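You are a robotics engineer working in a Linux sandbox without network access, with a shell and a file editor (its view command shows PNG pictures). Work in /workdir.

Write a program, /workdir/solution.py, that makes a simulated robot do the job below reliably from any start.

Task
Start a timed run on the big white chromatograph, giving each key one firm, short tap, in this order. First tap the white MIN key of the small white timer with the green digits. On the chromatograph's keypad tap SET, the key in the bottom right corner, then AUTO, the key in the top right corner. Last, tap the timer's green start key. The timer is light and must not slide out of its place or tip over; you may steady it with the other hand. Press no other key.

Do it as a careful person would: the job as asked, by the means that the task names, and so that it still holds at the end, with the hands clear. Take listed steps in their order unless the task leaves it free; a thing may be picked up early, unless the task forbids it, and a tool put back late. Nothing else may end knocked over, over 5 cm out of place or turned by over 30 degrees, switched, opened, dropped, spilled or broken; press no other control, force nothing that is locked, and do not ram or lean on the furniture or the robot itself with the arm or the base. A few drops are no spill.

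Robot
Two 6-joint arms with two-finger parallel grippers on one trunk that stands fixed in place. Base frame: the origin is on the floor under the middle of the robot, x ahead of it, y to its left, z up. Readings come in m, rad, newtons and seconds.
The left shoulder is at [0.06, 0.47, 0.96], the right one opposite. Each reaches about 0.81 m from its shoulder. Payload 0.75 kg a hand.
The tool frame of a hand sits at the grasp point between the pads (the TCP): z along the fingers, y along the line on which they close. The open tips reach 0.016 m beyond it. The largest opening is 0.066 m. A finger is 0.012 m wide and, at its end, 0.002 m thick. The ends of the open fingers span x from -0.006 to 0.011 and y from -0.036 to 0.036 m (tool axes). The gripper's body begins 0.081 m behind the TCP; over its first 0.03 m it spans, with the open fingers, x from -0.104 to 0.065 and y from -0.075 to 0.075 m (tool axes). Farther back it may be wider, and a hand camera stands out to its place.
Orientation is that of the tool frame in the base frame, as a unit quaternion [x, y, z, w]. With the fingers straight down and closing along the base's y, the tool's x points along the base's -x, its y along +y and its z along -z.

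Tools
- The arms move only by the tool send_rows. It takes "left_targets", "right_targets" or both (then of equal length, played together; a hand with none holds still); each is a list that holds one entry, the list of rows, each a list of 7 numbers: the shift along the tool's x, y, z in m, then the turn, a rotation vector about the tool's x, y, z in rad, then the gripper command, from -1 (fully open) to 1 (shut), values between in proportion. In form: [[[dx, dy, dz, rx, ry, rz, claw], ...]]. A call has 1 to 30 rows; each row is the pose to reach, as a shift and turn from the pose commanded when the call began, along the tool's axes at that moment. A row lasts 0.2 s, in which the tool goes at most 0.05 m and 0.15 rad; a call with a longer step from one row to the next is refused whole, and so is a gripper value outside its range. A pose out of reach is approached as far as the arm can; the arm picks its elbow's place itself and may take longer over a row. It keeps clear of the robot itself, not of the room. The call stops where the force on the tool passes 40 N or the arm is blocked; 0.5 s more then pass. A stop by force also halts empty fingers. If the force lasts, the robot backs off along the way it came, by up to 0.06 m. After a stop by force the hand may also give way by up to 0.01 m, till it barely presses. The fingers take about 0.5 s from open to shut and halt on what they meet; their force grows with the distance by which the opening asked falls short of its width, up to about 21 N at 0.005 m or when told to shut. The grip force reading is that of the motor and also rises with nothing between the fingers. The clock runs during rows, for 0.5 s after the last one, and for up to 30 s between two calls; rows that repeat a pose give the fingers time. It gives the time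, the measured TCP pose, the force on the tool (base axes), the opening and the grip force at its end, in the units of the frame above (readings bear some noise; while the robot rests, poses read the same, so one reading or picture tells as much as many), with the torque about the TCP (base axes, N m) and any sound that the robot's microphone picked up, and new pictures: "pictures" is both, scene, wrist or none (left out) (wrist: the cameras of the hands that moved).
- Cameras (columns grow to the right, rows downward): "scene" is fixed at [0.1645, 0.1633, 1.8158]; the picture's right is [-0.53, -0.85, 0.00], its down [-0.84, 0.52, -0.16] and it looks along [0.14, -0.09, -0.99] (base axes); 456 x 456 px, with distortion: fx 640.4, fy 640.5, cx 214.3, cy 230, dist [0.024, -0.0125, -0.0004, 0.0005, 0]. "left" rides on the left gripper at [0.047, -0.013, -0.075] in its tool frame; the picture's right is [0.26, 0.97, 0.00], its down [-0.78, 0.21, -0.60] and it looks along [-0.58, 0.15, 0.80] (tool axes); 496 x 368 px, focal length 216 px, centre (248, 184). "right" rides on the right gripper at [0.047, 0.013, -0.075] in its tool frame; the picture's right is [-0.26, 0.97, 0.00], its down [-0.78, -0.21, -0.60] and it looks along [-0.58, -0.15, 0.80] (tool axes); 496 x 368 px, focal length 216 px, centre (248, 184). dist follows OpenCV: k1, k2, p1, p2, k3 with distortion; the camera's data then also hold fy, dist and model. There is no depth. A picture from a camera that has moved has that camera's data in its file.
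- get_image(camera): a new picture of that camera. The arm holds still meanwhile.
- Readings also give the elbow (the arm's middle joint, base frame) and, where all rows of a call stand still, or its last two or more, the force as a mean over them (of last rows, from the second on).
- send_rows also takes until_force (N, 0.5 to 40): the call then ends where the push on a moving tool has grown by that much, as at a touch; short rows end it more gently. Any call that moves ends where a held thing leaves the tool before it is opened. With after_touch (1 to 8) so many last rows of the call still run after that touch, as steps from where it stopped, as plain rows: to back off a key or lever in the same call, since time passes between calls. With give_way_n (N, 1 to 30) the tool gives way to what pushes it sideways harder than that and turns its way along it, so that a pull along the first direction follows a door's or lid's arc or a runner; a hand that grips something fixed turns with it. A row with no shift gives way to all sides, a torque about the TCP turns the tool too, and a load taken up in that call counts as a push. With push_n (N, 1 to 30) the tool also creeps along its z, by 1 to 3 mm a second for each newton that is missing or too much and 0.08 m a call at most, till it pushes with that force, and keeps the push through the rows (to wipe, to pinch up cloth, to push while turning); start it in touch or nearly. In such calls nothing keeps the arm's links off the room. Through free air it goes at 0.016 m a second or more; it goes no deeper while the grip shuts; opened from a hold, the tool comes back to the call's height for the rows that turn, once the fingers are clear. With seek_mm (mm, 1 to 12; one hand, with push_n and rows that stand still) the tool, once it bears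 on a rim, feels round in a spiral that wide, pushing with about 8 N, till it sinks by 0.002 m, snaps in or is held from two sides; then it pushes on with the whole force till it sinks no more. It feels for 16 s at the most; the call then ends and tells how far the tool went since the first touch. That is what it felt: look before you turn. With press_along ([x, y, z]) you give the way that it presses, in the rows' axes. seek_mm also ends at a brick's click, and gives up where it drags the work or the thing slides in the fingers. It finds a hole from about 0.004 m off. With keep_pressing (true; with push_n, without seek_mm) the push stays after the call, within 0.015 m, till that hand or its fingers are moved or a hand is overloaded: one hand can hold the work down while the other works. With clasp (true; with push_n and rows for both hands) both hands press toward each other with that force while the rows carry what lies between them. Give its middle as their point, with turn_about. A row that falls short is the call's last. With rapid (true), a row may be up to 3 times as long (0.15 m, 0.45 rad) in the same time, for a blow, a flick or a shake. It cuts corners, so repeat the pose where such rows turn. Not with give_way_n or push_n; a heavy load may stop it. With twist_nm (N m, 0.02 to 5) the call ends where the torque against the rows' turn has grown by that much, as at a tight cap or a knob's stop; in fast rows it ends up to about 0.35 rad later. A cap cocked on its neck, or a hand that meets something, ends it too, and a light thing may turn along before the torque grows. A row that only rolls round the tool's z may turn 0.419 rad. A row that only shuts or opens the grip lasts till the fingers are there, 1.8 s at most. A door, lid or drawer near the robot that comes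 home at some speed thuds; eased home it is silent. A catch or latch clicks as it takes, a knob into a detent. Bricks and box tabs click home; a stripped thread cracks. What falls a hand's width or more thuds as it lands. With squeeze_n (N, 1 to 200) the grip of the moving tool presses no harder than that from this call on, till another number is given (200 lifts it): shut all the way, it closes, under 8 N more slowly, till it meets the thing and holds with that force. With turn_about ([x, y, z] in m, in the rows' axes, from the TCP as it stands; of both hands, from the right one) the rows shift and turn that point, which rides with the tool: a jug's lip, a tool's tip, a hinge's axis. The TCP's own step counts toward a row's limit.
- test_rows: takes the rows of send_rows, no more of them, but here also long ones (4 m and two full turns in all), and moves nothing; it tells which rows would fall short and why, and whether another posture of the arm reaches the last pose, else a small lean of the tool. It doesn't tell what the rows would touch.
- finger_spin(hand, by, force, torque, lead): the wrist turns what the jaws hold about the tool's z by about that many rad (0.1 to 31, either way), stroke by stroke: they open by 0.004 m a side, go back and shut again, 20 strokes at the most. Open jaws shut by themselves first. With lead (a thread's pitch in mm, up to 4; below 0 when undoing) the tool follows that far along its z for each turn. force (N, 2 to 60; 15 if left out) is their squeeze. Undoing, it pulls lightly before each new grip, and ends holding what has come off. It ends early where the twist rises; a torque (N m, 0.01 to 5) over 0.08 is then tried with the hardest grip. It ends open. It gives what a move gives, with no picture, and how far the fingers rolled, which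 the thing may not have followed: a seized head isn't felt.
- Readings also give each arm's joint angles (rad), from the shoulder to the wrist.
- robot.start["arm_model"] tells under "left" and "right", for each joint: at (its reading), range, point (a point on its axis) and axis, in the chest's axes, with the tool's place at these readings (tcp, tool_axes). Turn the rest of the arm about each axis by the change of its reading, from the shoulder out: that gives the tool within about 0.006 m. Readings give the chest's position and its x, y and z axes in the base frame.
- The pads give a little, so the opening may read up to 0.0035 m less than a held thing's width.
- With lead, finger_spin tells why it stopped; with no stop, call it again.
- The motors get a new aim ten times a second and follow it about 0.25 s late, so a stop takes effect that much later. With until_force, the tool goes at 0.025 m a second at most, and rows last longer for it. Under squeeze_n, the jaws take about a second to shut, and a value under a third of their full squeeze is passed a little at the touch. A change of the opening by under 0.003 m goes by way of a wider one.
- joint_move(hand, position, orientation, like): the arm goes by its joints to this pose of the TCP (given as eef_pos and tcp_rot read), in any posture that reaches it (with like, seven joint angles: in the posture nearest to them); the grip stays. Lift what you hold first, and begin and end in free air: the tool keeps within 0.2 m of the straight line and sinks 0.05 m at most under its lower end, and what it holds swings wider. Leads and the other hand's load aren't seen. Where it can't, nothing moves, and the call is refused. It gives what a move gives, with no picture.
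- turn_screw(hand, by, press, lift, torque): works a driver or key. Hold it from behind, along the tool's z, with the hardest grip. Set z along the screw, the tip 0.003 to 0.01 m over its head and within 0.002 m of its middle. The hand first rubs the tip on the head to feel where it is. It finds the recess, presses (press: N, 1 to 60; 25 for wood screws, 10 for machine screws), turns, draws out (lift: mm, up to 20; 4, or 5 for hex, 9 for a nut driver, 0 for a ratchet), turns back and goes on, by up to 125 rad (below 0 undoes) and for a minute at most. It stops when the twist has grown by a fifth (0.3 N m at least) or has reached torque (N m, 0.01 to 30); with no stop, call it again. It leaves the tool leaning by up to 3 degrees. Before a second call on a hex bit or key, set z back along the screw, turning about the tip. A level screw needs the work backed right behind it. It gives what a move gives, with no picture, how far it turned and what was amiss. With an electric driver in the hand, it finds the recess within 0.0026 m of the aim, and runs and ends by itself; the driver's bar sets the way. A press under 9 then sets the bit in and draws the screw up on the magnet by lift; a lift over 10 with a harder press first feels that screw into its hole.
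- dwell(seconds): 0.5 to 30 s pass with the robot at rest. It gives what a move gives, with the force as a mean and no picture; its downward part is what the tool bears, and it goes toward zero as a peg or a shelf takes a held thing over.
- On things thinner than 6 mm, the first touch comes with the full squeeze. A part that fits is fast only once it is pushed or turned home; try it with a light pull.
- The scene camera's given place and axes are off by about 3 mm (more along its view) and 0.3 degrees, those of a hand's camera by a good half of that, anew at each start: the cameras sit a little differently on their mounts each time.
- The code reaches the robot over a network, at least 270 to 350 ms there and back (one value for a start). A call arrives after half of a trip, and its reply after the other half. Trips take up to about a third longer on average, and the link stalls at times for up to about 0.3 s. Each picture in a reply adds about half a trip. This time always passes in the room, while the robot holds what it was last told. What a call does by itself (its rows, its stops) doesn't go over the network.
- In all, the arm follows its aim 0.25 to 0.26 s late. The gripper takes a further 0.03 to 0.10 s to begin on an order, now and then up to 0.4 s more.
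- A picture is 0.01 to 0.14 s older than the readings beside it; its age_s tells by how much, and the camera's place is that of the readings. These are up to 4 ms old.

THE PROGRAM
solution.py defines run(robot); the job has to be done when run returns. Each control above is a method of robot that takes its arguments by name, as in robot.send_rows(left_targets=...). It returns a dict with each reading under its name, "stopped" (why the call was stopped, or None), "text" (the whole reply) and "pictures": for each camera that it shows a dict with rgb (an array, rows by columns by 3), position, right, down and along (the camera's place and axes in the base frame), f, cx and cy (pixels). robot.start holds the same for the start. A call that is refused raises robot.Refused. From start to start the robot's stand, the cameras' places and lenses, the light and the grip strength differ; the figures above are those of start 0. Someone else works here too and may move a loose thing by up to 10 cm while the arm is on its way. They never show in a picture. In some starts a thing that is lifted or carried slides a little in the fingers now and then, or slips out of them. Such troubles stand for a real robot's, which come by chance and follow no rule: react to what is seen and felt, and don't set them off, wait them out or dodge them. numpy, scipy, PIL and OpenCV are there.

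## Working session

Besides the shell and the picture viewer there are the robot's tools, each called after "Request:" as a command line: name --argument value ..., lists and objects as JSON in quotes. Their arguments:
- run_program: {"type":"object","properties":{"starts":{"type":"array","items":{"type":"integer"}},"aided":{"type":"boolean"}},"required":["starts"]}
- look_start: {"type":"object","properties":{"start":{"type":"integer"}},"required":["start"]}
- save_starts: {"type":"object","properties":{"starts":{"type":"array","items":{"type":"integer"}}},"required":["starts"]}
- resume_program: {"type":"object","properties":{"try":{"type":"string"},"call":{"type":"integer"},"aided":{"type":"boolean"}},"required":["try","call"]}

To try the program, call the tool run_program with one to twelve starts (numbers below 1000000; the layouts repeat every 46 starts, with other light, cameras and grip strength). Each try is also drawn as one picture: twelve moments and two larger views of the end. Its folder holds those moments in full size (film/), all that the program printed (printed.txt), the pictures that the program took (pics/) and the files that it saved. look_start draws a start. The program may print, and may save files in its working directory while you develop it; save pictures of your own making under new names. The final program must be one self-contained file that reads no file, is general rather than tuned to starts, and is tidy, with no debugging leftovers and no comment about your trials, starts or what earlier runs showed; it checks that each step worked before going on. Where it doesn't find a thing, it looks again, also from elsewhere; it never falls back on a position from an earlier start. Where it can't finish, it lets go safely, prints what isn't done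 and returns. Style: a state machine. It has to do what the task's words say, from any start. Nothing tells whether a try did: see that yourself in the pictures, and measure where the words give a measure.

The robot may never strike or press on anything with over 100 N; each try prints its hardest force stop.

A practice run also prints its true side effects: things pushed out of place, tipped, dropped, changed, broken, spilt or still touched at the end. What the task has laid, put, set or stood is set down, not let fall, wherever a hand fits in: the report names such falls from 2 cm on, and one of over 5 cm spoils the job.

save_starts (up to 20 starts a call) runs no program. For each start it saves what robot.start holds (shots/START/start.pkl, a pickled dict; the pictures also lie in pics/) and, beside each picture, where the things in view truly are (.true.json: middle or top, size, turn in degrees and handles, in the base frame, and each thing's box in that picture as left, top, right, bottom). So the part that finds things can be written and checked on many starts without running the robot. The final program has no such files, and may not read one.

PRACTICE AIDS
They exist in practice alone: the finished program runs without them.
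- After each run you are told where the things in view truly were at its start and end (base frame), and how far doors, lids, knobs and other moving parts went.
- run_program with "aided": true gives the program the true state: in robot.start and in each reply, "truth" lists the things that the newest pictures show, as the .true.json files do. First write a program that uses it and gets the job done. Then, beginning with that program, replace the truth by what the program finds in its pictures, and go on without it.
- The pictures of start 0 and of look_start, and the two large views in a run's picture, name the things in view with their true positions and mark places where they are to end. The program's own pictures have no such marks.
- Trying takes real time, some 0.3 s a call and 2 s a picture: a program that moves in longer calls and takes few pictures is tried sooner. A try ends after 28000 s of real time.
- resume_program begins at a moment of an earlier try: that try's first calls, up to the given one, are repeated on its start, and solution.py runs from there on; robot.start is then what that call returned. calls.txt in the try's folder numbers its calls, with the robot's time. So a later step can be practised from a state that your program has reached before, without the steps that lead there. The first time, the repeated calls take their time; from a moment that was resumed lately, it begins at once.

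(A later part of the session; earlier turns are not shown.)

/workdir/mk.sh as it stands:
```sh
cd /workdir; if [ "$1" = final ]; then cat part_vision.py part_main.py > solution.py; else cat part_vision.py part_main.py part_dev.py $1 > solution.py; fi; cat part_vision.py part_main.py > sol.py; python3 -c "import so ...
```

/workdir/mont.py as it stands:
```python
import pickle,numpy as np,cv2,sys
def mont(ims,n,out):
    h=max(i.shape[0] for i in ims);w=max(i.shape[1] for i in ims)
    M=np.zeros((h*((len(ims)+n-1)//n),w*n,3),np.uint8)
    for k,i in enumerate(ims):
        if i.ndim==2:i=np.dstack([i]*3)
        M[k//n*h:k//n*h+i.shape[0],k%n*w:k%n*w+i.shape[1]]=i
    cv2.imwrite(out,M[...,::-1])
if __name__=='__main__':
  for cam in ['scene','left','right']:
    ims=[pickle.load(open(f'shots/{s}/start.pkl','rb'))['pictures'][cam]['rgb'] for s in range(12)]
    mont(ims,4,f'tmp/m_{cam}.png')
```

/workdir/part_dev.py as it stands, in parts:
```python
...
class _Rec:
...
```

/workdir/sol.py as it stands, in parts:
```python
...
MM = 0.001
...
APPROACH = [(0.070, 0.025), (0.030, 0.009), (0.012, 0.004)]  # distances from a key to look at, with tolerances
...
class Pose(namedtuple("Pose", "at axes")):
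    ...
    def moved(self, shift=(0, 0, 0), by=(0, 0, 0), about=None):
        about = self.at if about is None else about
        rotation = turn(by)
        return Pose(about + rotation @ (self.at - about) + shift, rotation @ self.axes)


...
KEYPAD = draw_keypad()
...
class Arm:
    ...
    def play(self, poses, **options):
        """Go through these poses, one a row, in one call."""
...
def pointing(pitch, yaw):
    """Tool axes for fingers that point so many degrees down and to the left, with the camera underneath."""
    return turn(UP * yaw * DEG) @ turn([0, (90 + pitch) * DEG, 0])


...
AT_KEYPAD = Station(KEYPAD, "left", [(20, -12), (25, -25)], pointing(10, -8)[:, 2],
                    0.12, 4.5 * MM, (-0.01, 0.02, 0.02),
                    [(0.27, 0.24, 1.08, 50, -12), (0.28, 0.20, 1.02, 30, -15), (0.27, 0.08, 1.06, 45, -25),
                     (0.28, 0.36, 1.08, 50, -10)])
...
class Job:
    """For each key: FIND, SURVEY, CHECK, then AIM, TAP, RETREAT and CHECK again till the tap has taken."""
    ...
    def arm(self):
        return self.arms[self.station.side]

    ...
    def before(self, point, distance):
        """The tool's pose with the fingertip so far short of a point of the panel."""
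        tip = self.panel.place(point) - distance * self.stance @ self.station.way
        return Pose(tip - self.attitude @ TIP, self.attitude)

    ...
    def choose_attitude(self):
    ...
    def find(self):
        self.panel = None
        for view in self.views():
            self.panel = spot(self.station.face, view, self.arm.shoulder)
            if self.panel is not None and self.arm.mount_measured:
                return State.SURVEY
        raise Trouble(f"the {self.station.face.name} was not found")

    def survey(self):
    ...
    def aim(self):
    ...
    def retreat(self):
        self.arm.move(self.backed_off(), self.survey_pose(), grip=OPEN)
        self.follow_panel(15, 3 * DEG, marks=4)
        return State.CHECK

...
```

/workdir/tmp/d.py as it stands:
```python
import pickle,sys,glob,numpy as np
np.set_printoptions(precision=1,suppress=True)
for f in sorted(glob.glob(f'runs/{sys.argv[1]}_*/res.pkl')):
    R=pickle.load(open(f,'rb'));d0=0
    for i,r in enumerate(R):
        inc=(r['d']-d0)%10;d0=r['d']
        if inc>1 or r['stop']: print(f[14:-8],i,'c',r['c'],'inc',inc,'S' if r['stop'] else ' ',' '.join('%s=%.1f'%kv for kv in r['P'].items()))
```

Request:
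run_program --starts '[16,17,18,19]' --aided true

```text
start 16: the program ran to its end; ended at 633 s after 323 calls; force stops 0; side effects: none; picture: runs/018_start16/film.png
truly, at the start (base frame, m): timer min key middle [0.551, -0.05, 0.738], slid to -0.0 (shut 0.0, open 0.002); set key on the white chromatograph middle [0.482, 0.138, 0.837], slid to -0.0 (shut 0.0, open 0.002); auto key on the white chromatograph middle [0.482, 0.138, 1.017], slid to -0.0 (shut 0.0, open 0.002); timer start key middle [0.551, -0.08, 0.738], slid to -0.0 (shut 0.0, open 0.002); stop key on the white chromatograph middle [0.482, 0.184, 1.017], slid to -0.0 (shut 0.0, open 0.002); start key on the white chromatograph middle [0.482, 0.23, 1.017], slid to -0.0 (shut 0.0, open 0.002); cool key on the white chromatograph middle [0.482, 0.184, 0.981], slid to -0.0 (shut 0.0, open 0.002); ignite key on the white chromatograph middle [0.482, 0.138, 0.981], slid to -0.0 (shut 0.0, open 0.002); heat key on the white chromatograph middle [0.482, 0.23, 0.981], slid to -0.0 (shut 0.0, open 0.002); eight key on the white chromatograph middle [0.482, 0.184, 0.945], slid to -0.0 (shut 0.0, open 0.002); nine key on the white chromatograph middle [0.482, 0.138, 0.945], slid to -0.0 (shut 0.0, open 0.002); seven key on the white chromatograph middle [0.482, 0.23, 0.945], slid to -0.0 (shut 0.0, open 0.002); wash vial middle [0.555, 0.15, 1.223], turned -91.0 degrees; five key on the white chromatograph middle [0.482, 0.184, 0.909], slid to -0.0 (shut 0.0, open 0.002); six key on the white chromatograph middle [0.482, 0.138, 0.909], slid to -0.0 (shut 0.0, open 0.002); four key on the white chromatograph middle [0.482, 0.23, 0.909], slid to -0.0 (shut 0.0, open 0.002)
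truly, at the end (base frame, m): timer min key middle [0.561, -0.039, 0.738], slid to -0.0 (shut 0.0, open 0.002); set key on the white chromatograph middle [0.482, 0.138, 0.837], slid to -0.0 (shut 0.0, open 0.002); auto key on the white chromatograph middle [0.482, 0.138, 1.017], slid to -0.0 (shut 0.0, open 0.002); timer start key middle [0.557, -0.069, 0.738], slid to -0.0 (shut 0.0, open 0.002); timer clear key middle [0.554, -0.099, 0.738], slid to -0.0 (shut 0.0, open 0.002); bench timer middle [0.581, -0.072, 0.737], turned -97.0 degrees; space key on the keyboard middle [0.657, -0.109, 0.728], slid to -0.0 (shut 0.0, open 0.003); left fn key on the keyboard middle [0.66, 0.001, 0.728], slid to -0.0 (shut 0.0, open 0.003); c key on the keyboard middle [0.679, -0.054, 0.728], slid to -0.0 (shut 0.0, open 0.003); v key on the keyboard middle [0.678, -0.074, 0.728], slid to -0.0 (shut 0.0, open 0.003); x key on the keyboard middle [0.68, -0.033, 0.728], slid to -0.0 (shut 0.0, open 0.003); b key on the keyboard middle [0.678, -0.095, 0.728], slid to -0.0 (shut 0.0, open 0.003); left ctrl key on the keyboard middle [0.661, 0.029, 0.728], slid to -0.0 (shut 0.0, open 0.003); z key on the keyboard middle [0.68, -0.013, 0.728], slid to -0.0 (shut 0.0, open 0.003); n key on the keyboard middle [0.677, -0.115, 0.728], slid to -0.0 (shut 0.0, open 0.003); m key on the keyboard middle [0.676, -0.136, 0.728], slid to -0.0 (shut 0.0, open 0.003)
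truly, parts that move: timer min key slides from 0 (shut) to 2 (open) mm: -0 at the start, -0 to -0 on the way, -0 at the end; set key on the white chromatograph slides from 0 (shut) to 2 (open) mm: -0 at the start, -0 to -0 on the way, -0 at the end; auto key on the white chromatograph slides from 0 (shut) to 2 (open) mm: -0 at the start, -0 to -0 on the way, -0 at the end; timer start key slides from 0 (shut) to 2 (open) mm: -0 at the start, -0 to -0 on the way, -0 at the end; stop key on the white chromatograph slides from 0 (shut) to 2 (open) mm: -0 at the start, -0 to -0 on the way, -0 at the end; start key on the white chromatograph slides from 0 (shut) to 2 (open) mm: -0 at the start, -0 to -0 on the way, -0 at the end; cool key on the white chromatograph slides from 0 (shut) to 2 (open) mm: -0 at the start, -0 to -0 on the way, -0 at the end; ignite key on the white chromatograph slides from 0 (shut) to 2 (open) mm: -0 at the start, -0 to -0 on the way, -0 at the end

start 17: the program ran to its end; ended at 494 s after 236 calls; force stops 2, the hardest at 40 N; side effects: timer min is still touched; timer start is still touched; picture: runs/018_start17/film.png
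truly, at the start (base frame, m): timer min key middle [0.501, -0.05, 0.738], slid to -0.0 (shut 0.0, open 0.002); set key on the white chromatograph middle [0.432, 0.138, 0.837], slid to -0.0 (shut 0.0, open 0.002); auto key on the white chromatograph middle [0.432, 0.138, 1.017], slid to -0.0 (shut 0.0, open 0.002); timer start key middle [0.501, -0.08, 0.738], slid to -0.0 (shut 0.0, open 0.002); stop key on the white chromatograph middle [0.432, 0.184, 1.017], slid to -0.0 (shut 0.0, open 0.002); start key on the white chromatograph middle [0.432, 0.23, 1.017], slid to -0.0 (shut 0.0, open 0.002); cool key on the white chromatograph middle [0.432, 0.184, 0.981], slid to -0.0 (shut 0.0, open 0.002); ignite key on the white chromatograph middle [0.432, 0.138, 0.981], slid to -0.0 (shut 0.0, open 0.002); heat key on the white chromatograph middle [0.432, 0.23, 0.981], slid to -0.0 (shut 0.0, open 0.002); eight key on the white chromatograph middle [0.432, 0.184, 0.945], slid to -0.0 (shut 0.0, open 0.002); nine key on the white chromatograph middle [0.432, 0.138, 0.945], slid to -0.0 (shut 0.0, open 0.002); seven key on the white chromatograph middle [0.432, 0.23, 0.945], slid to -0.0 (shut 0.0, open 0.002); wash vial middle [0.505, 0.15, 1.223], turned -91.0 degrees; five key on the white chromatograph middle [0.432, 0.184, 0.909], slid to -0.0 (shut 0.0, open 0.002); six key on the white chromatograph middle [0.432, 0.138, 0.909], slid to -0.0 (shut 0.0, open 0.002); four key on the white chromatograph middle [0.432, 0.23, 0.909], slid to -0.0 (shut 0.0, open 0.002)
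truly, at the end (base frame, m): timer min key middle [0.508, -0.048, 0.738], slid to -0.0 (shut 0.0, open 0.002); set key on the white chromatograph middle [0.432, 0.138, 0.837], slid to -0.0 (shut 0.0, open 0.002); auto key on the white chromatograph middle [0.432, 0.138, 1.017], slid to -0.0 (shut 0.0, open 0.002); timer start key middle [0.506, -0.078, 0.738], slid to -0.0 (shut 0.0, open 0.002); bench timer middle [0.529, -0.079, 0.737], turned -94.0 degrees; timer clear key middle [0.503, -0.108, 0.738], slid to -0.0 (shut 0.0, open 0.002); left alt key on the keyboard middle [0.606, -0.026, 0.728], slid to -0.0 (shut 0.0, open 0.003); left fn key on the keyboard middle [0.606, 0.0, 0.728], slid to -0.0 (shut 0.0, open 0.003); space key on the keyboard middle [0.603, -0.11, 0.728], slid to -0.0 (shut 0.0, open 0.003); c key on the keyboard middle [0.625, -0.054, 0.728], slid to -0.0 (shut 0.0, open 0.003); x key on the keyboard middle [0.626, -0.034, 0.728], slid to -0.0 (shut 0.0, open 0.003); left ctrl key on the keyboard middle [0.607, 0.028, 0.728], slid to -0.0 (shut 0.0, open 0.003); v key on the keyboard middle [0.625, -0.075, 0.728], slid to -0.0 (shut 0.0, open 0.003); z key on the keyboard middle [0.626, -0.013, 0.728], slid to -0.0 (shut 0.0, open 0.003); b key on the keyboard middle [0.624, -0.095, 0.728], slid to -0.0 (shut 0.0, open 0.003); left shift key on the keyboard middle [0.627, 0.02, 0.728], slid to -0.0 (shut 0.0, open 0.003)
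truly, parts that move: timer min key slides from 0 (shut) to 2 (open) mm: -0 at the start, -0 to 1.1 on the way, -0 at the end; set key on the white chromatograph slides from 0 (shut) to 2 (open) mm: -0 at the start, -0 to -0 on the way, -0 at the end; auto key on the white chromatograph slides from 0 (shut) to 2 (open) mm: -0 at the start, -0 to -0 on the way, -0 at the end; timer start key slides from 0 (shut) to 2 (open) mm: -0 at the start, -0 to -0 on the way, -0 at the end; stop key on the white chromatograph slides from 0 (shut) to 2 (open) mm: -0 at the start, -0 to -0 on the way, -0 at the end; start key on the white chromatograph slides from 0 (shut) to 2 (open) mm: -0 at the start, -0 to -0 on the way, -0 at the end; cool key on the white chromatograph slides from 0 (shut) to 2 (open) mm: -0 at the start, -0 to -0 on the way, -0 at the end; ignite key on the white chromatograph slides from 0 (shut) to 2 (open) mm: -0 at the start, -0 to -0 on the way, -0 at the end
h>.Trouble: the right arm was stopped: stopped in row 2 (right hand): the force on the tool passed its limit at 40 N (the readings are from after the stop); the commanded pose is now the measured one

start 18: the program ran to its end; ended at 636 s after 323 calls; force stops 0; side effects: none; picture: runs/018_start18/film.png
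truly, at the start (base frame, m): timer min key middle [0.501, 0.0, 0.738], slid to -0.0 (shut 0.0, open 0.002); set key on the white chromatograph middle [0.432, 0.188, 0.837], slid to -0.0 (shut 0.0, open 0.002); auto key on the white chromatograph middle [0.432, 0.188, 1.017], slid to -0.0 (shut 0.0, open 0.002); timer start key middle [0.501, -0.03, 0.738], slid to -0.0 (shut 0.0, open 0.002); stop key on the white chromatograph middle [0.432, 0.234, 1.017], slid to -0.0 (shut 0.0, open 0.002); start key on the white chromatograph middle [0.432, 0.28, 1.017], slid to -0.0 (shut 0.0, open 0.002); wash vial middle [0.505, 0.2, 1.223], turned -91.0 degrees; cool key on the white chromatograph middle [0.432, 0.234, 0.981], slid to -0.0 (shut 0.0, open 0.002); ignite key on the white chromatograph middle [0.432, 0.188, 0.981], slid to -0.0 (shut 0.0, open 0.002); heat key on the white chromatograph middle [0.432, 0.28, 0.981], slid to -0.0 (shut 0.0, open 0.002); disc tray middle [0.502, -0.573, 1.04], slid to 0.0 (shut 0.0, open 0.145); eight key on the white chromatograph middle [0.432, 0.234, 0.945], slid to -0.0 (shut 0.0, open 0.002); sampler carousel middle [0.54, 0.235, 1.214], turned to 0.0 degrees (shut 0.0, open 360.0); nine key on the white chromatograph middle [0.432, 0.188, 0.945], slid to -0.0 (shut 0.0, open 0.002); seven key on the white chromatograph middle [0.432, 0.28, 0.945], slid to -0.0 (shut 0.0, open 0.002); five key on the white chromatograph middle [0.432, 0.234, 0.909], slid to -0.0 (shut 0.0, open 0.002)
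truly, at the end (base frame, m): timer min key middle [0.508, 0.003, 0.738], slid to -0.0 (shut 0.0, open 0.002); set key on the white chromatograph middle [0.432, 0.188, 0.837], slid to -0.0 (shut 0.0, open 0.002); auto key on the white chromatograph middle [0.432, 0.188, 1.017], slid to -0.0 (shut 0.0, open 0.002); timer start key middle [0.506, -0.026, 0.738], slid to -0.0 (shut 0.0, open 0.002); timer clear key middle [0.505, -0.056, 0.738], slid to -0.0 (shut 0.0, open 0.002); bench timer middle [0.53, -0.028, 0.737], turned -93.0 degrees; space key on the keyboard middle [0.604, -0.06, 0.728], slid to -0.0 (shut 0.0, open 0.003); left alt key on the keyboard middle [0.606, 0.024, 0.728], slid to -0.0 (shut 0.0, open 0.003); left fn key on the keyboard middle [0.606, 0.05, 0.728], slid to -0.0 (shut 0.0, open 0.003); v key on the keyboard middle [0.625, -0.025, 0.728], slid to -0.0 (shut 0.0, open 0.003); c key on the keyboard middle [0.625, -0.004, 0.728], slid to -0.0 (shut 0.0, open 0.003); b key on the keyboard middle [0.624, -0.045, 0.728], slid to -0.0 (shut 0.0, open 0.003); x key on the keyboard middle [0.626, 0.016, 0.728], slid to -0.0 (shut 0.0, open 0.003); n key on the keyboard middle [0.624, -0.066, 0.728], slid to -0.0 (shut 0.0, open 0.003); z key on the keyboard middle [0.626, 0.037, 0.728], slid to -0.0 (shut 0.0, open 0.003); left ctrl key on the keyboard middle [0.607, 0.078, 0.728], slid to -0.0 (shut 0.0, open 0.003)
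truly, parts that move: timer min key slides from 0 (shut) to 2 (open) mm: -0 at the start, -0 to -0 on the way, -0 at the end; set key on the white chromatograph slides from 0 (shut) to 2 (open) mm: -0 at the start, -0 to -0 on the way, -0 at the end; auto key on the white chromatograph slides from 0 (shut) to 2 (open) mm: -0 at the start, -0 to -0 on the way, -0 at the end; timer start key slides from 0 (shut) to 2 (open) mm: -0 at the start, -0 to -0 on the way, -0 at the end; stop key on the white chromatograph slides from 0 (shut) to 2 (open) mm: -0 at the start, -0 to -0 on the way, -0 at the end; start key on the white chromatograph slides from 0 (shut) to 2 (open) mm: -0 at the start, -0 to -0 on the way, -0 at the end; cool key on the white chromatograph slides from 0 (shut) to 2 (open) mm: -0 at the start, -0 to -0 on the way, -0 at the end; ignite key on the white chromatograph slides from 0 (shut) to 2 (open) mm: -0 at the start, -0 to -0 on the way, -0 at the end

start 19: the program ran to its end; ended at 677 s after 325 calls; force stops 0; side effects: none; picture: runs/018_start19/film.png
truly, at the start (base frame, m): timer min key middle [0.551, -0.05, 0.738], slid to -0.0 (shut 0.0, open 0.002); set key on the white chromatograph middle [0.482, 0.138, 0.837], slid to -0.0 (shut 0.0, open 0.002); auto key on the white chromatograph middle [0.482, 0.138, 1.017], slid to -0.0 (shut 0.0, open 0.002); timer start key middle [0.551, -0.08, 0.738], slid to -0.0 (shut 0.0, open 0.002); stop key on the white chromatograph middle [0.482, 0.184, 1.017], slid to -0.0 (shut 0.0, open 0.002); start key on the white chromatograph middle [0.482, 0.23, 1.017], slid to -0.0 (shut 0.0, open 0.002); ignite key on the white chromatograph middle [0.482, 0.138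, 0.981], slid to -0.0 (shut 0.0, open 0.002); cool key on the white chromatograph middle [0.482, 0.184, 0.981], slid to -0.0 (shut 0.0, open 0.002); heat key on the white chromatograph middle [0.482, 0.23, 0.981], slid to -0.0 (shut 0.0, open 0.002); nine key on the white chromatograph middle [0.482, 0.138, 0.945], slid to -0.0 (shut 0.0, open 0.002); eight key on the white chromatograph middle [0.482, 0.184, 0.945], slid to -0.0 (shut 0.0, open 0.002); seven key on the white chromatograph middle [0.482, 0.23, 0.945], slid to -0.0 (shut 0.0, open 0.002); wash vial middle [0.555, 0.15, 1.223], turned -91.0 degrees; six key on the white chromatograph middle [0.482, 0.138, 0.909], slid to -0.0 (shut 0.0, open 0.002); five key on the white chromatograph middle [0.482, 0.184, 0.909], slid to -0.0 (shut 0.0, open 0.002); four key on the white chromatograph middle [0.482, 0.23, 0.909], slid to -0.0 (shut 0.0, open 0.002)
truly, at the end (base frame, m): timer min key middle [0.559, -0.042, 0.738], slid to -0.0 (shut 0.0, open 0.002); set key on the white chromatograph middle [0.482, 0.138, 0.837], slid to -0.0 (shut 0.0, open 0.002); auto key on the white chromatograph middle [0.482, 0.138, 1.017], slid to -0.0 (shut 0.0, open 0.002); timer start key middle [0.555, -0.072, 0.738], slid to -0.0 (shut 0.0, open 0.002); timer clear key middle [0.552, -0.102, 0.738], slid to -0.0 (shut 0.0, open 0.002); bench timer middle [0.579, -0.075, 0.737], turned -97.0 degrees; left alt key on the keyboard middle [0.658, -0.025, 0.728], slid to -0.0 (shut 0.0, open 0.003); space key on the keyboard middle [0.655, -0.11, 0.728], slid to -0.0 (shut 0.0, open 0.003); left fn key on the keyboard middle [0.659, 0.0, 0.728], slid to -0.0 (shut 0.0, open 0.003); v key on the keyboard middle [0.677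, -0.075, 0.728], slid to -0.0 (shut 0.0, open 0.003); c key on the keyboard middle [0.678, -0.054, 0.728], slid to -0.0 (shut 0.0, open 0.003); b key on the keyboard middle [0.676, -0.095, 0.728], slid to -0.0 (shut 0.0, open 0.003); x key on the keyboard middle [0.678, -0.034, 0.728], slid to -0.0 (shut 0.0, open 0.003); n key on the keyboard middle [0.676, -0.116, 0.728], slid to -0.0 (shut 0.0, open 0.003); z key on the keyboard middle [0.679, -0.013, 0.728], slid to -0.0 (shut 0.0, open 0.003); left ctrl key on the keyboard middle [0.66, 0.029, 0.728], slid to -0.0 (shut 0.0, open 0.003)
truly, parts that move: timer min key slides from 0 (shut) to 2 (open) mm: -0 at the start, -0 to -0 on the way, -0 at the end; set key on the white chromatograph slides from 0 (shut) to 2 (open) mm: -0 at the start, -0 to -0 on the way, -0 at the end; auto key on the white chromatograph slides from 0 (shut) to 2 (open) mm: -0 at the start, -0 to -0 on the way, -0 at the end; timer start key slides from 0 (shut) to 2 (open) mm: -0 at the start, -0 to -0 on the way, -0 at the end; stop key on the white chromatograph slides from 0 (shut) to 2 (open) mm: -0 at the start, -0 to -0 on the way, -0 at the end; start key on the white chromatograph slides from 0 (shut) to 2 (open) mm: -0 at the start, -0 to -0 on the way, -0 at the end; ignite key on the white chromatograph slides from 0 (shut) to 2 (open) mm: -0 at the start, -0 to -0 on the way, -0 at the end; cool key on the white chromatograph slides from 0 (shut) to 2 (open) mm: -0 at the start, -0 to -0 on the way, -0 at the end
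```

```bash
cd /workdir && python3 res4.py 018; python3 tmp/d.py 018 | head -20
```

```text
018_start16 80 clicks [ 3 61 16] counts [ 1 76  3] stops 0 x [0, 4, 5, 5, 6, 7, 9, 9]
018_start17 57 clicks [ 0 36 21] counts [ 0 54  1  1  0  0  0  0  0  1] stops 0 x [0, 3, 4, 4, 4, 5]
018_start18 80 clicks [ 0 49 30  1] counts [ 0 80] stops 0 x [0, 4, 4, 5, 5, 6, 6, 6]
018_start19 80 clicks [ 2 53 25] counts [ 1 78  1] stops 0 x [0, 3, 4, 5, 5, 6, 7, 7]
miss 2/297 0:-10.53(1.79) way:+1.30(1.26) a:+1.09(1.08) b:+1.01(1.19) ow:-2.32(1.27) ol:-0.32(1.13) oy:-1.25(1.49) wy:-1.38(1.27) n:+1.46(1.22)
2click 93/295 0:-0.82(0.13) way:+0.33(0.13) a:+0.05(0.13) b:+0.21(0.13) ow:-0.23(0.13) ol:-0.01(0.13) oy:+0.28(0.13) wy:+0.08(0.13) n:+0.04(0.13)
2count 7/295 0:-4.23(0.54) way:+0.11(0.38) a:+0.24(0.39) b:+0.76(0.46) ow:-0.07(0.40) ol:+0.47(0.43) oy:-0.36(0.42) wy:+0.31(0.38) n:+0.12(0.38)
way 55.8: m0 c19 d2 | 59.8: m0 c19 d1 | 64.2: m0 c25 d2 | 68.2: m2 c30 d2
a -3.5: m0 c27 d2 | -2.6: m0 c20 d1 | -1.5: m1 c23 d1 | -0.5: m1 c25 d4
b -9.1: m0 c22 d1 | -8.2: m0 c18 d1 | -7.2: m1 c28 d1 | -6.4: m1 c27 d4
ow 56.2: m2 c26 d1 | 63.4: m0 c25 d4 | 69.6: m0 c25 d0 | 76.5: m0 c20 d2
ol 64.2: m0 c23 d2 | 68.8: m1 c23 d0 | 73.0: m1 c20 d0 | 77.4: m0 c27 d5
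oy -52.3: m2 c23 d3 | -36.6: m0 c17 d2 | -20.9: m0 c22 d1 | -4.2: m0 c31 d1
wy -28.0: m1 c29 d0 | -16.7: m1 c14 d3 | -5.9: m0 c23 d2 | 7.6: m0 c27 d2
n 9.0: m0 c20 d2 | 27.5: m0 c28 d0 | 46.0: m0 c26 d3 | 67.0: m2 c22 d2
16 47 c 1 inc 2   way=65.0 a=-3.9 b=-6.1 ow=56.3 ol=76.8 oy=-59.4 wy=-16.4
16 58 c 1 inc 2   way=64.9 a=-0.8 b=-7.7 ow=65.3 ol=77.5 oy=-54.2 wy=13.1
16 62 c 2 inc 2   way=69.5 a=-0.6 b=-6.5 ow=65.5 ol=75.8 oy=-31.1 wy=-7.8
17 6 c 2 inc 2   way=56.3 a=-0.1 b=-7.2 ow=63.4 ol=76.2 oy=-50.8 wy=11.5
17 44 c 1 inc 3   way=59.6 a=-2.1 b=-9.1 ow=63.8 ol=65.4 oy=-6.7 wy=-20.2
17 45 c 2 inc 9   way=56.7 a=-3.8 b=-6.2 ow=74.6 ol=62.0 oy=-16.2 wy=-8.2
19 7 c 1 inc 2   way=66.9 a=-0.4 b=-6.4 ow=75.1 ol=76.8 oy=-29.4 wy=-16.4
```

```bash
cd /workdir && ls runs/018_start17 runs/018_start17/pics | tail -22; tail -8 runs/018_start17/calls.txt | cut -c1-420; cat show.py
```

```text
265_right.json
265_right.png
267_right.json
267_right.png
268_right.json
268_right.png
269_right.json
269_right.png
271_right.json
271_right.png
272_right.json
272_right.png
274_right.json
274_right.png
276_right.json
276_right.png
277_right.json
277_right.png
278_right.json
278_right.png
280_right.json
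280_right.png
229 480.3 s send_rows
230 482.2 s send_rows
231 484.1 s send_rows
232 486.2 s send_rows
233 488.7 s send_rows
234 490.6 s send_rows
235 492.4 s send_rows
236 493.6 s send_rows
import sys,pickle,cv2,numpy as np
from mont import mont
L=pickle.load(open(sys.argv[1]+'/log.pkl','rb'))
cams=sys.argv[2].split(',');sc=float(sys.argv[3]) if len(sys.argv)>3 else 1
ids=eval(sys.argv[4]) if len(sys.argv)>4 else range(len(L))
ims=[]
for i in ids:
    for c,p in (L[i][2].get('pictures') or {}).items():
        if c in cams:
            im=p['rgb'] if c=='scene' else p['rgb'][::-1,::-1]
            im=cv2.resize(np.ascontiguousarray(im),None,fx=sc,fy=sc,interpolation=cv2.INTER_CUBIC if sc>1 else cv2.INTER_AREA)
            cv2.putText(im,f'{i} {c}',(5,20),0,0.7,(255,255,0),2);ims.append(im)
mont(ims,max(1,int(2000/(496*sc))),'tmp/show.png')
```

```bash
cd /workdir && python3 - <<'EOF'
import cv2,numpy as np,json
from mont import mont
ims=[]
for i in (274,276,277,278,280):
    im=cv2.imread(f'runs/018_start17/pics/{i}_right.png')[::-1,::-1,::-1].copy();cv2.putText(im,str(i),(5,20),0,.7,(255,255,0),2);ims.append(im)
    j=json.load(open(f'runs/018_start17/pics/{i}_right.json'));print(i,j.get('position'),j.get('along'))
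import glob
f=sorted(glob.glob('runs/018_start17/film/*'));print(f[-3:])
ims.append(cv2.resize(cv2.imread(f[-1])[...,::-1],(496,368)))
mont(ims,3,'tmp/show.png')
EOF
ls runs/018_start17
```

```text
274 [0.4116, -0.0461, 0.8058] [0.9114, 0.0176, -0.4114]
276 [0.3856, -0.0669, 0.8601] [0.9099, 0.0188, -0.4144]
277 [0.4025, -0.0524, 0.825] [0.9133, 0.0078, -0.4072]
278 [0.4072, -0.0478, 0.8053] [0.9097, 0.0132, -0.415]
280 [0.4108, -0.0447, 0.7932] [0.9081, 0.0213, -0.4182]
['runs/018_start17/film/09_329s.png', 'runs/018_start17/film/10_408s.png', 'runs/018_start17/film/11_494s.png']
calls.txt
film
film.png
pics
printed.txt
res.pkl
solution.py
```

View /workdir/tmp/show.png

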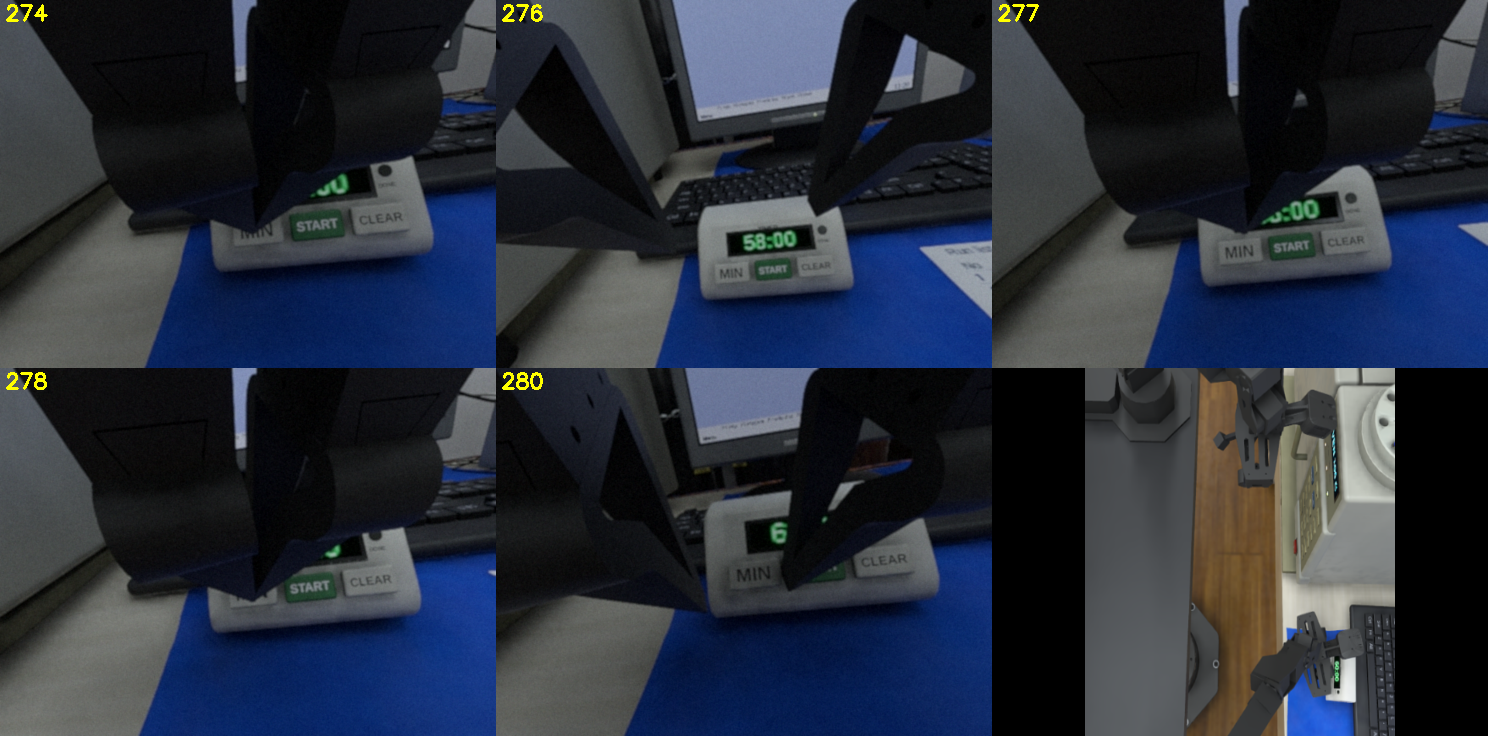

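```bash
cd /workdir && python3 - <<'EOF'
import pickle,numpy as np,glob
s=pickle.load(open('shots/17/start.pkl','rb'))
rng=np.random.default_rng(int(abs(s['pictures']['scene']['position'][0])*1e6))
R=pickle.load(open('runs/018_start17/res.pkl','rb'))
for n in range(58):
    P=dict(way=rng.uniform(54,70),a=rng.uniform(-4,0),b=rng.uniform(-9.5,-6),ow=rng.uniform(52,80),ol=rng.uniform(62,80),oy=rng.uniform(-60,5),wy=rng.uniform(-35,15))
    if n==56: print(P['way'],R[56]['P']['way'])
print({k:round(v,1) for k,v in P.items()})
for f in sorted(glob.glob('runs/018_*/res.pkl')):
    R=pickle.load(open(f,'rb'));x0=round(R[0]['at'][0]/0.05)*.05+.001
    print([(round(r['P']['way']),round(r['P']['a']+r['P']['b']),round((r['at'][0]-x0)*1000,1)) for r in R[:6]])
EOF
```

```text
69.52299278355997 69.52299278355997
{'way': 60.8, 'a': -3.3, 'b': -8.2, 'ow': 66.9, 'ol': 70.3, 'oy': -53.9, 'wy': 12.9}
[(67, -9, 0.0), (67, -12, 2.0), (59, -10, 2.0), (60, -10, 3.0), (57, -10, 3.0), (60, -9, 3.0)]
[(60, -12, 1.0), (63, -11, 2.0), (58, -11, 3.0), (65, -8, 3.0), (68, -10, 4.0), (67, -11, 4.0)]
[(54, -9, 0.0), (62, -8, 0.0), (61, -11, 1.0), (55, -7, 1.0), (55, -10, 2.0), (60, -11, 3.0)]
[(55, -10, 0.0), (56, -11, 0.0), (62, -8, 1.0), (63, -10, 1.0), (67, -11, 2.0), (65, -9, 2.0)]
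```

```bash
cd /workdir && cat > x7.py <<'EOF'

def run(robot):
    r=_Rec(robot);res=[]
    rng=np.random.default_rng(int(abs(robot.start['pictures']['scene']['position'][0])*1e6))
    try:
        j=Job(r);j.steps=j.steps[1:];j.station=AT_KEYPAD
        j.find();j.survey();FULL=list(APPROACH)
        def C(o): return (o.get('heard') or '').count('click')
        for n in range(100):
            name=('SET','AUTO')[n//50];j.steps=[(AT_KEYPAD,name)]
            if n%50==0: APPROACH[:]=FULL;j.retreat()
            else: APPROACH[:]=FULL[1:]
            P=dict(key=n//50,way=rng.uniform(-10,10),a=rng.uniform(-4,0),b=rng.uniform(-10,-5),ow=rng.uniform(-25,25),ol=rng.uniform(40,70),oy=rng.uniform(-25,25),wy=rng.uniform(-12,12))
            j.station=AT_KEYPAD._replace(way=pointing(P['way'],P['wy'])[:,2])
            k=KEYPAD.keys[name]
            j.aim();j.attitude=j.arm.tool.axes
            o=j.arm.play([j.before(k,P['a']*MM),j.before(k,P['b']*MM),j.before(k,0).moved(-P['ol']*MM*pointing(P['ow'],P['oy'])[:,2])],rapid=True)
            res.append(dict(P=P,c=C(o),stop=o['stopped']));del r.log[:-1]
            j.station=AT_KEYPAD._replace(way=pointing(0,0)[:,2])
            if o['stopped']: res[-1]['stop2']=j.arm.play([j.before(k,.05)],rapid=True)['stopped']
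            j.choose_attitude();j.arm.play([j.before(k,.07)]*2,rapid=True)
    except Exception: print(_tb.format_exc()[-200:])
    finally: _pk.dump(res,open('res.pkl','wb'))
EOF
sh mk.sh x7.py
cat > res7.py <<'EOF'
import pickle,sys,glob,numpy as np
A=[]
for f in sorted(sum((glob.glob(f'runs/{a}_*/res.pkl') for a in sys.argv[1:]),[])):
    R=pickle.load(open(f,'rb'));A+=R
    print(f.split('/')[1],len(R),'clicks',[np.bincount([r['c'] for r in R if r['P']['key']==k]).tolist() for k in (0,1)],'stops',sum(bool(r['stop']) for r in R),sum(bool(r.get('stop2')) for r in R))
for key in (0,1):
    B=[r for r in A if r['P']['key']==key]
    names=list(A[0]['P'])[1:];X=np.array([[r['P'][n] for n in names] for r in B]);c=np.array([r['c'] for r in B]);s=np.array([bool(r['stop']) for r in B])
    for k,n in enumerate(names):
        q=np.quantile(X[:,k],[0,.25,.5,.75,1]);print(key,n,' | '.join('%.1f: m%d c%d s%d'%((q[i]+q[i+1])/2,(c[m]==0).sum(),(c[m]>1).sum(),s[m].sum()) for i in range(4) for m in [(X[:,k]>=q[i])&(X[:,k]<=q[i+1])]))
EOF
```

```text
(no output)
```

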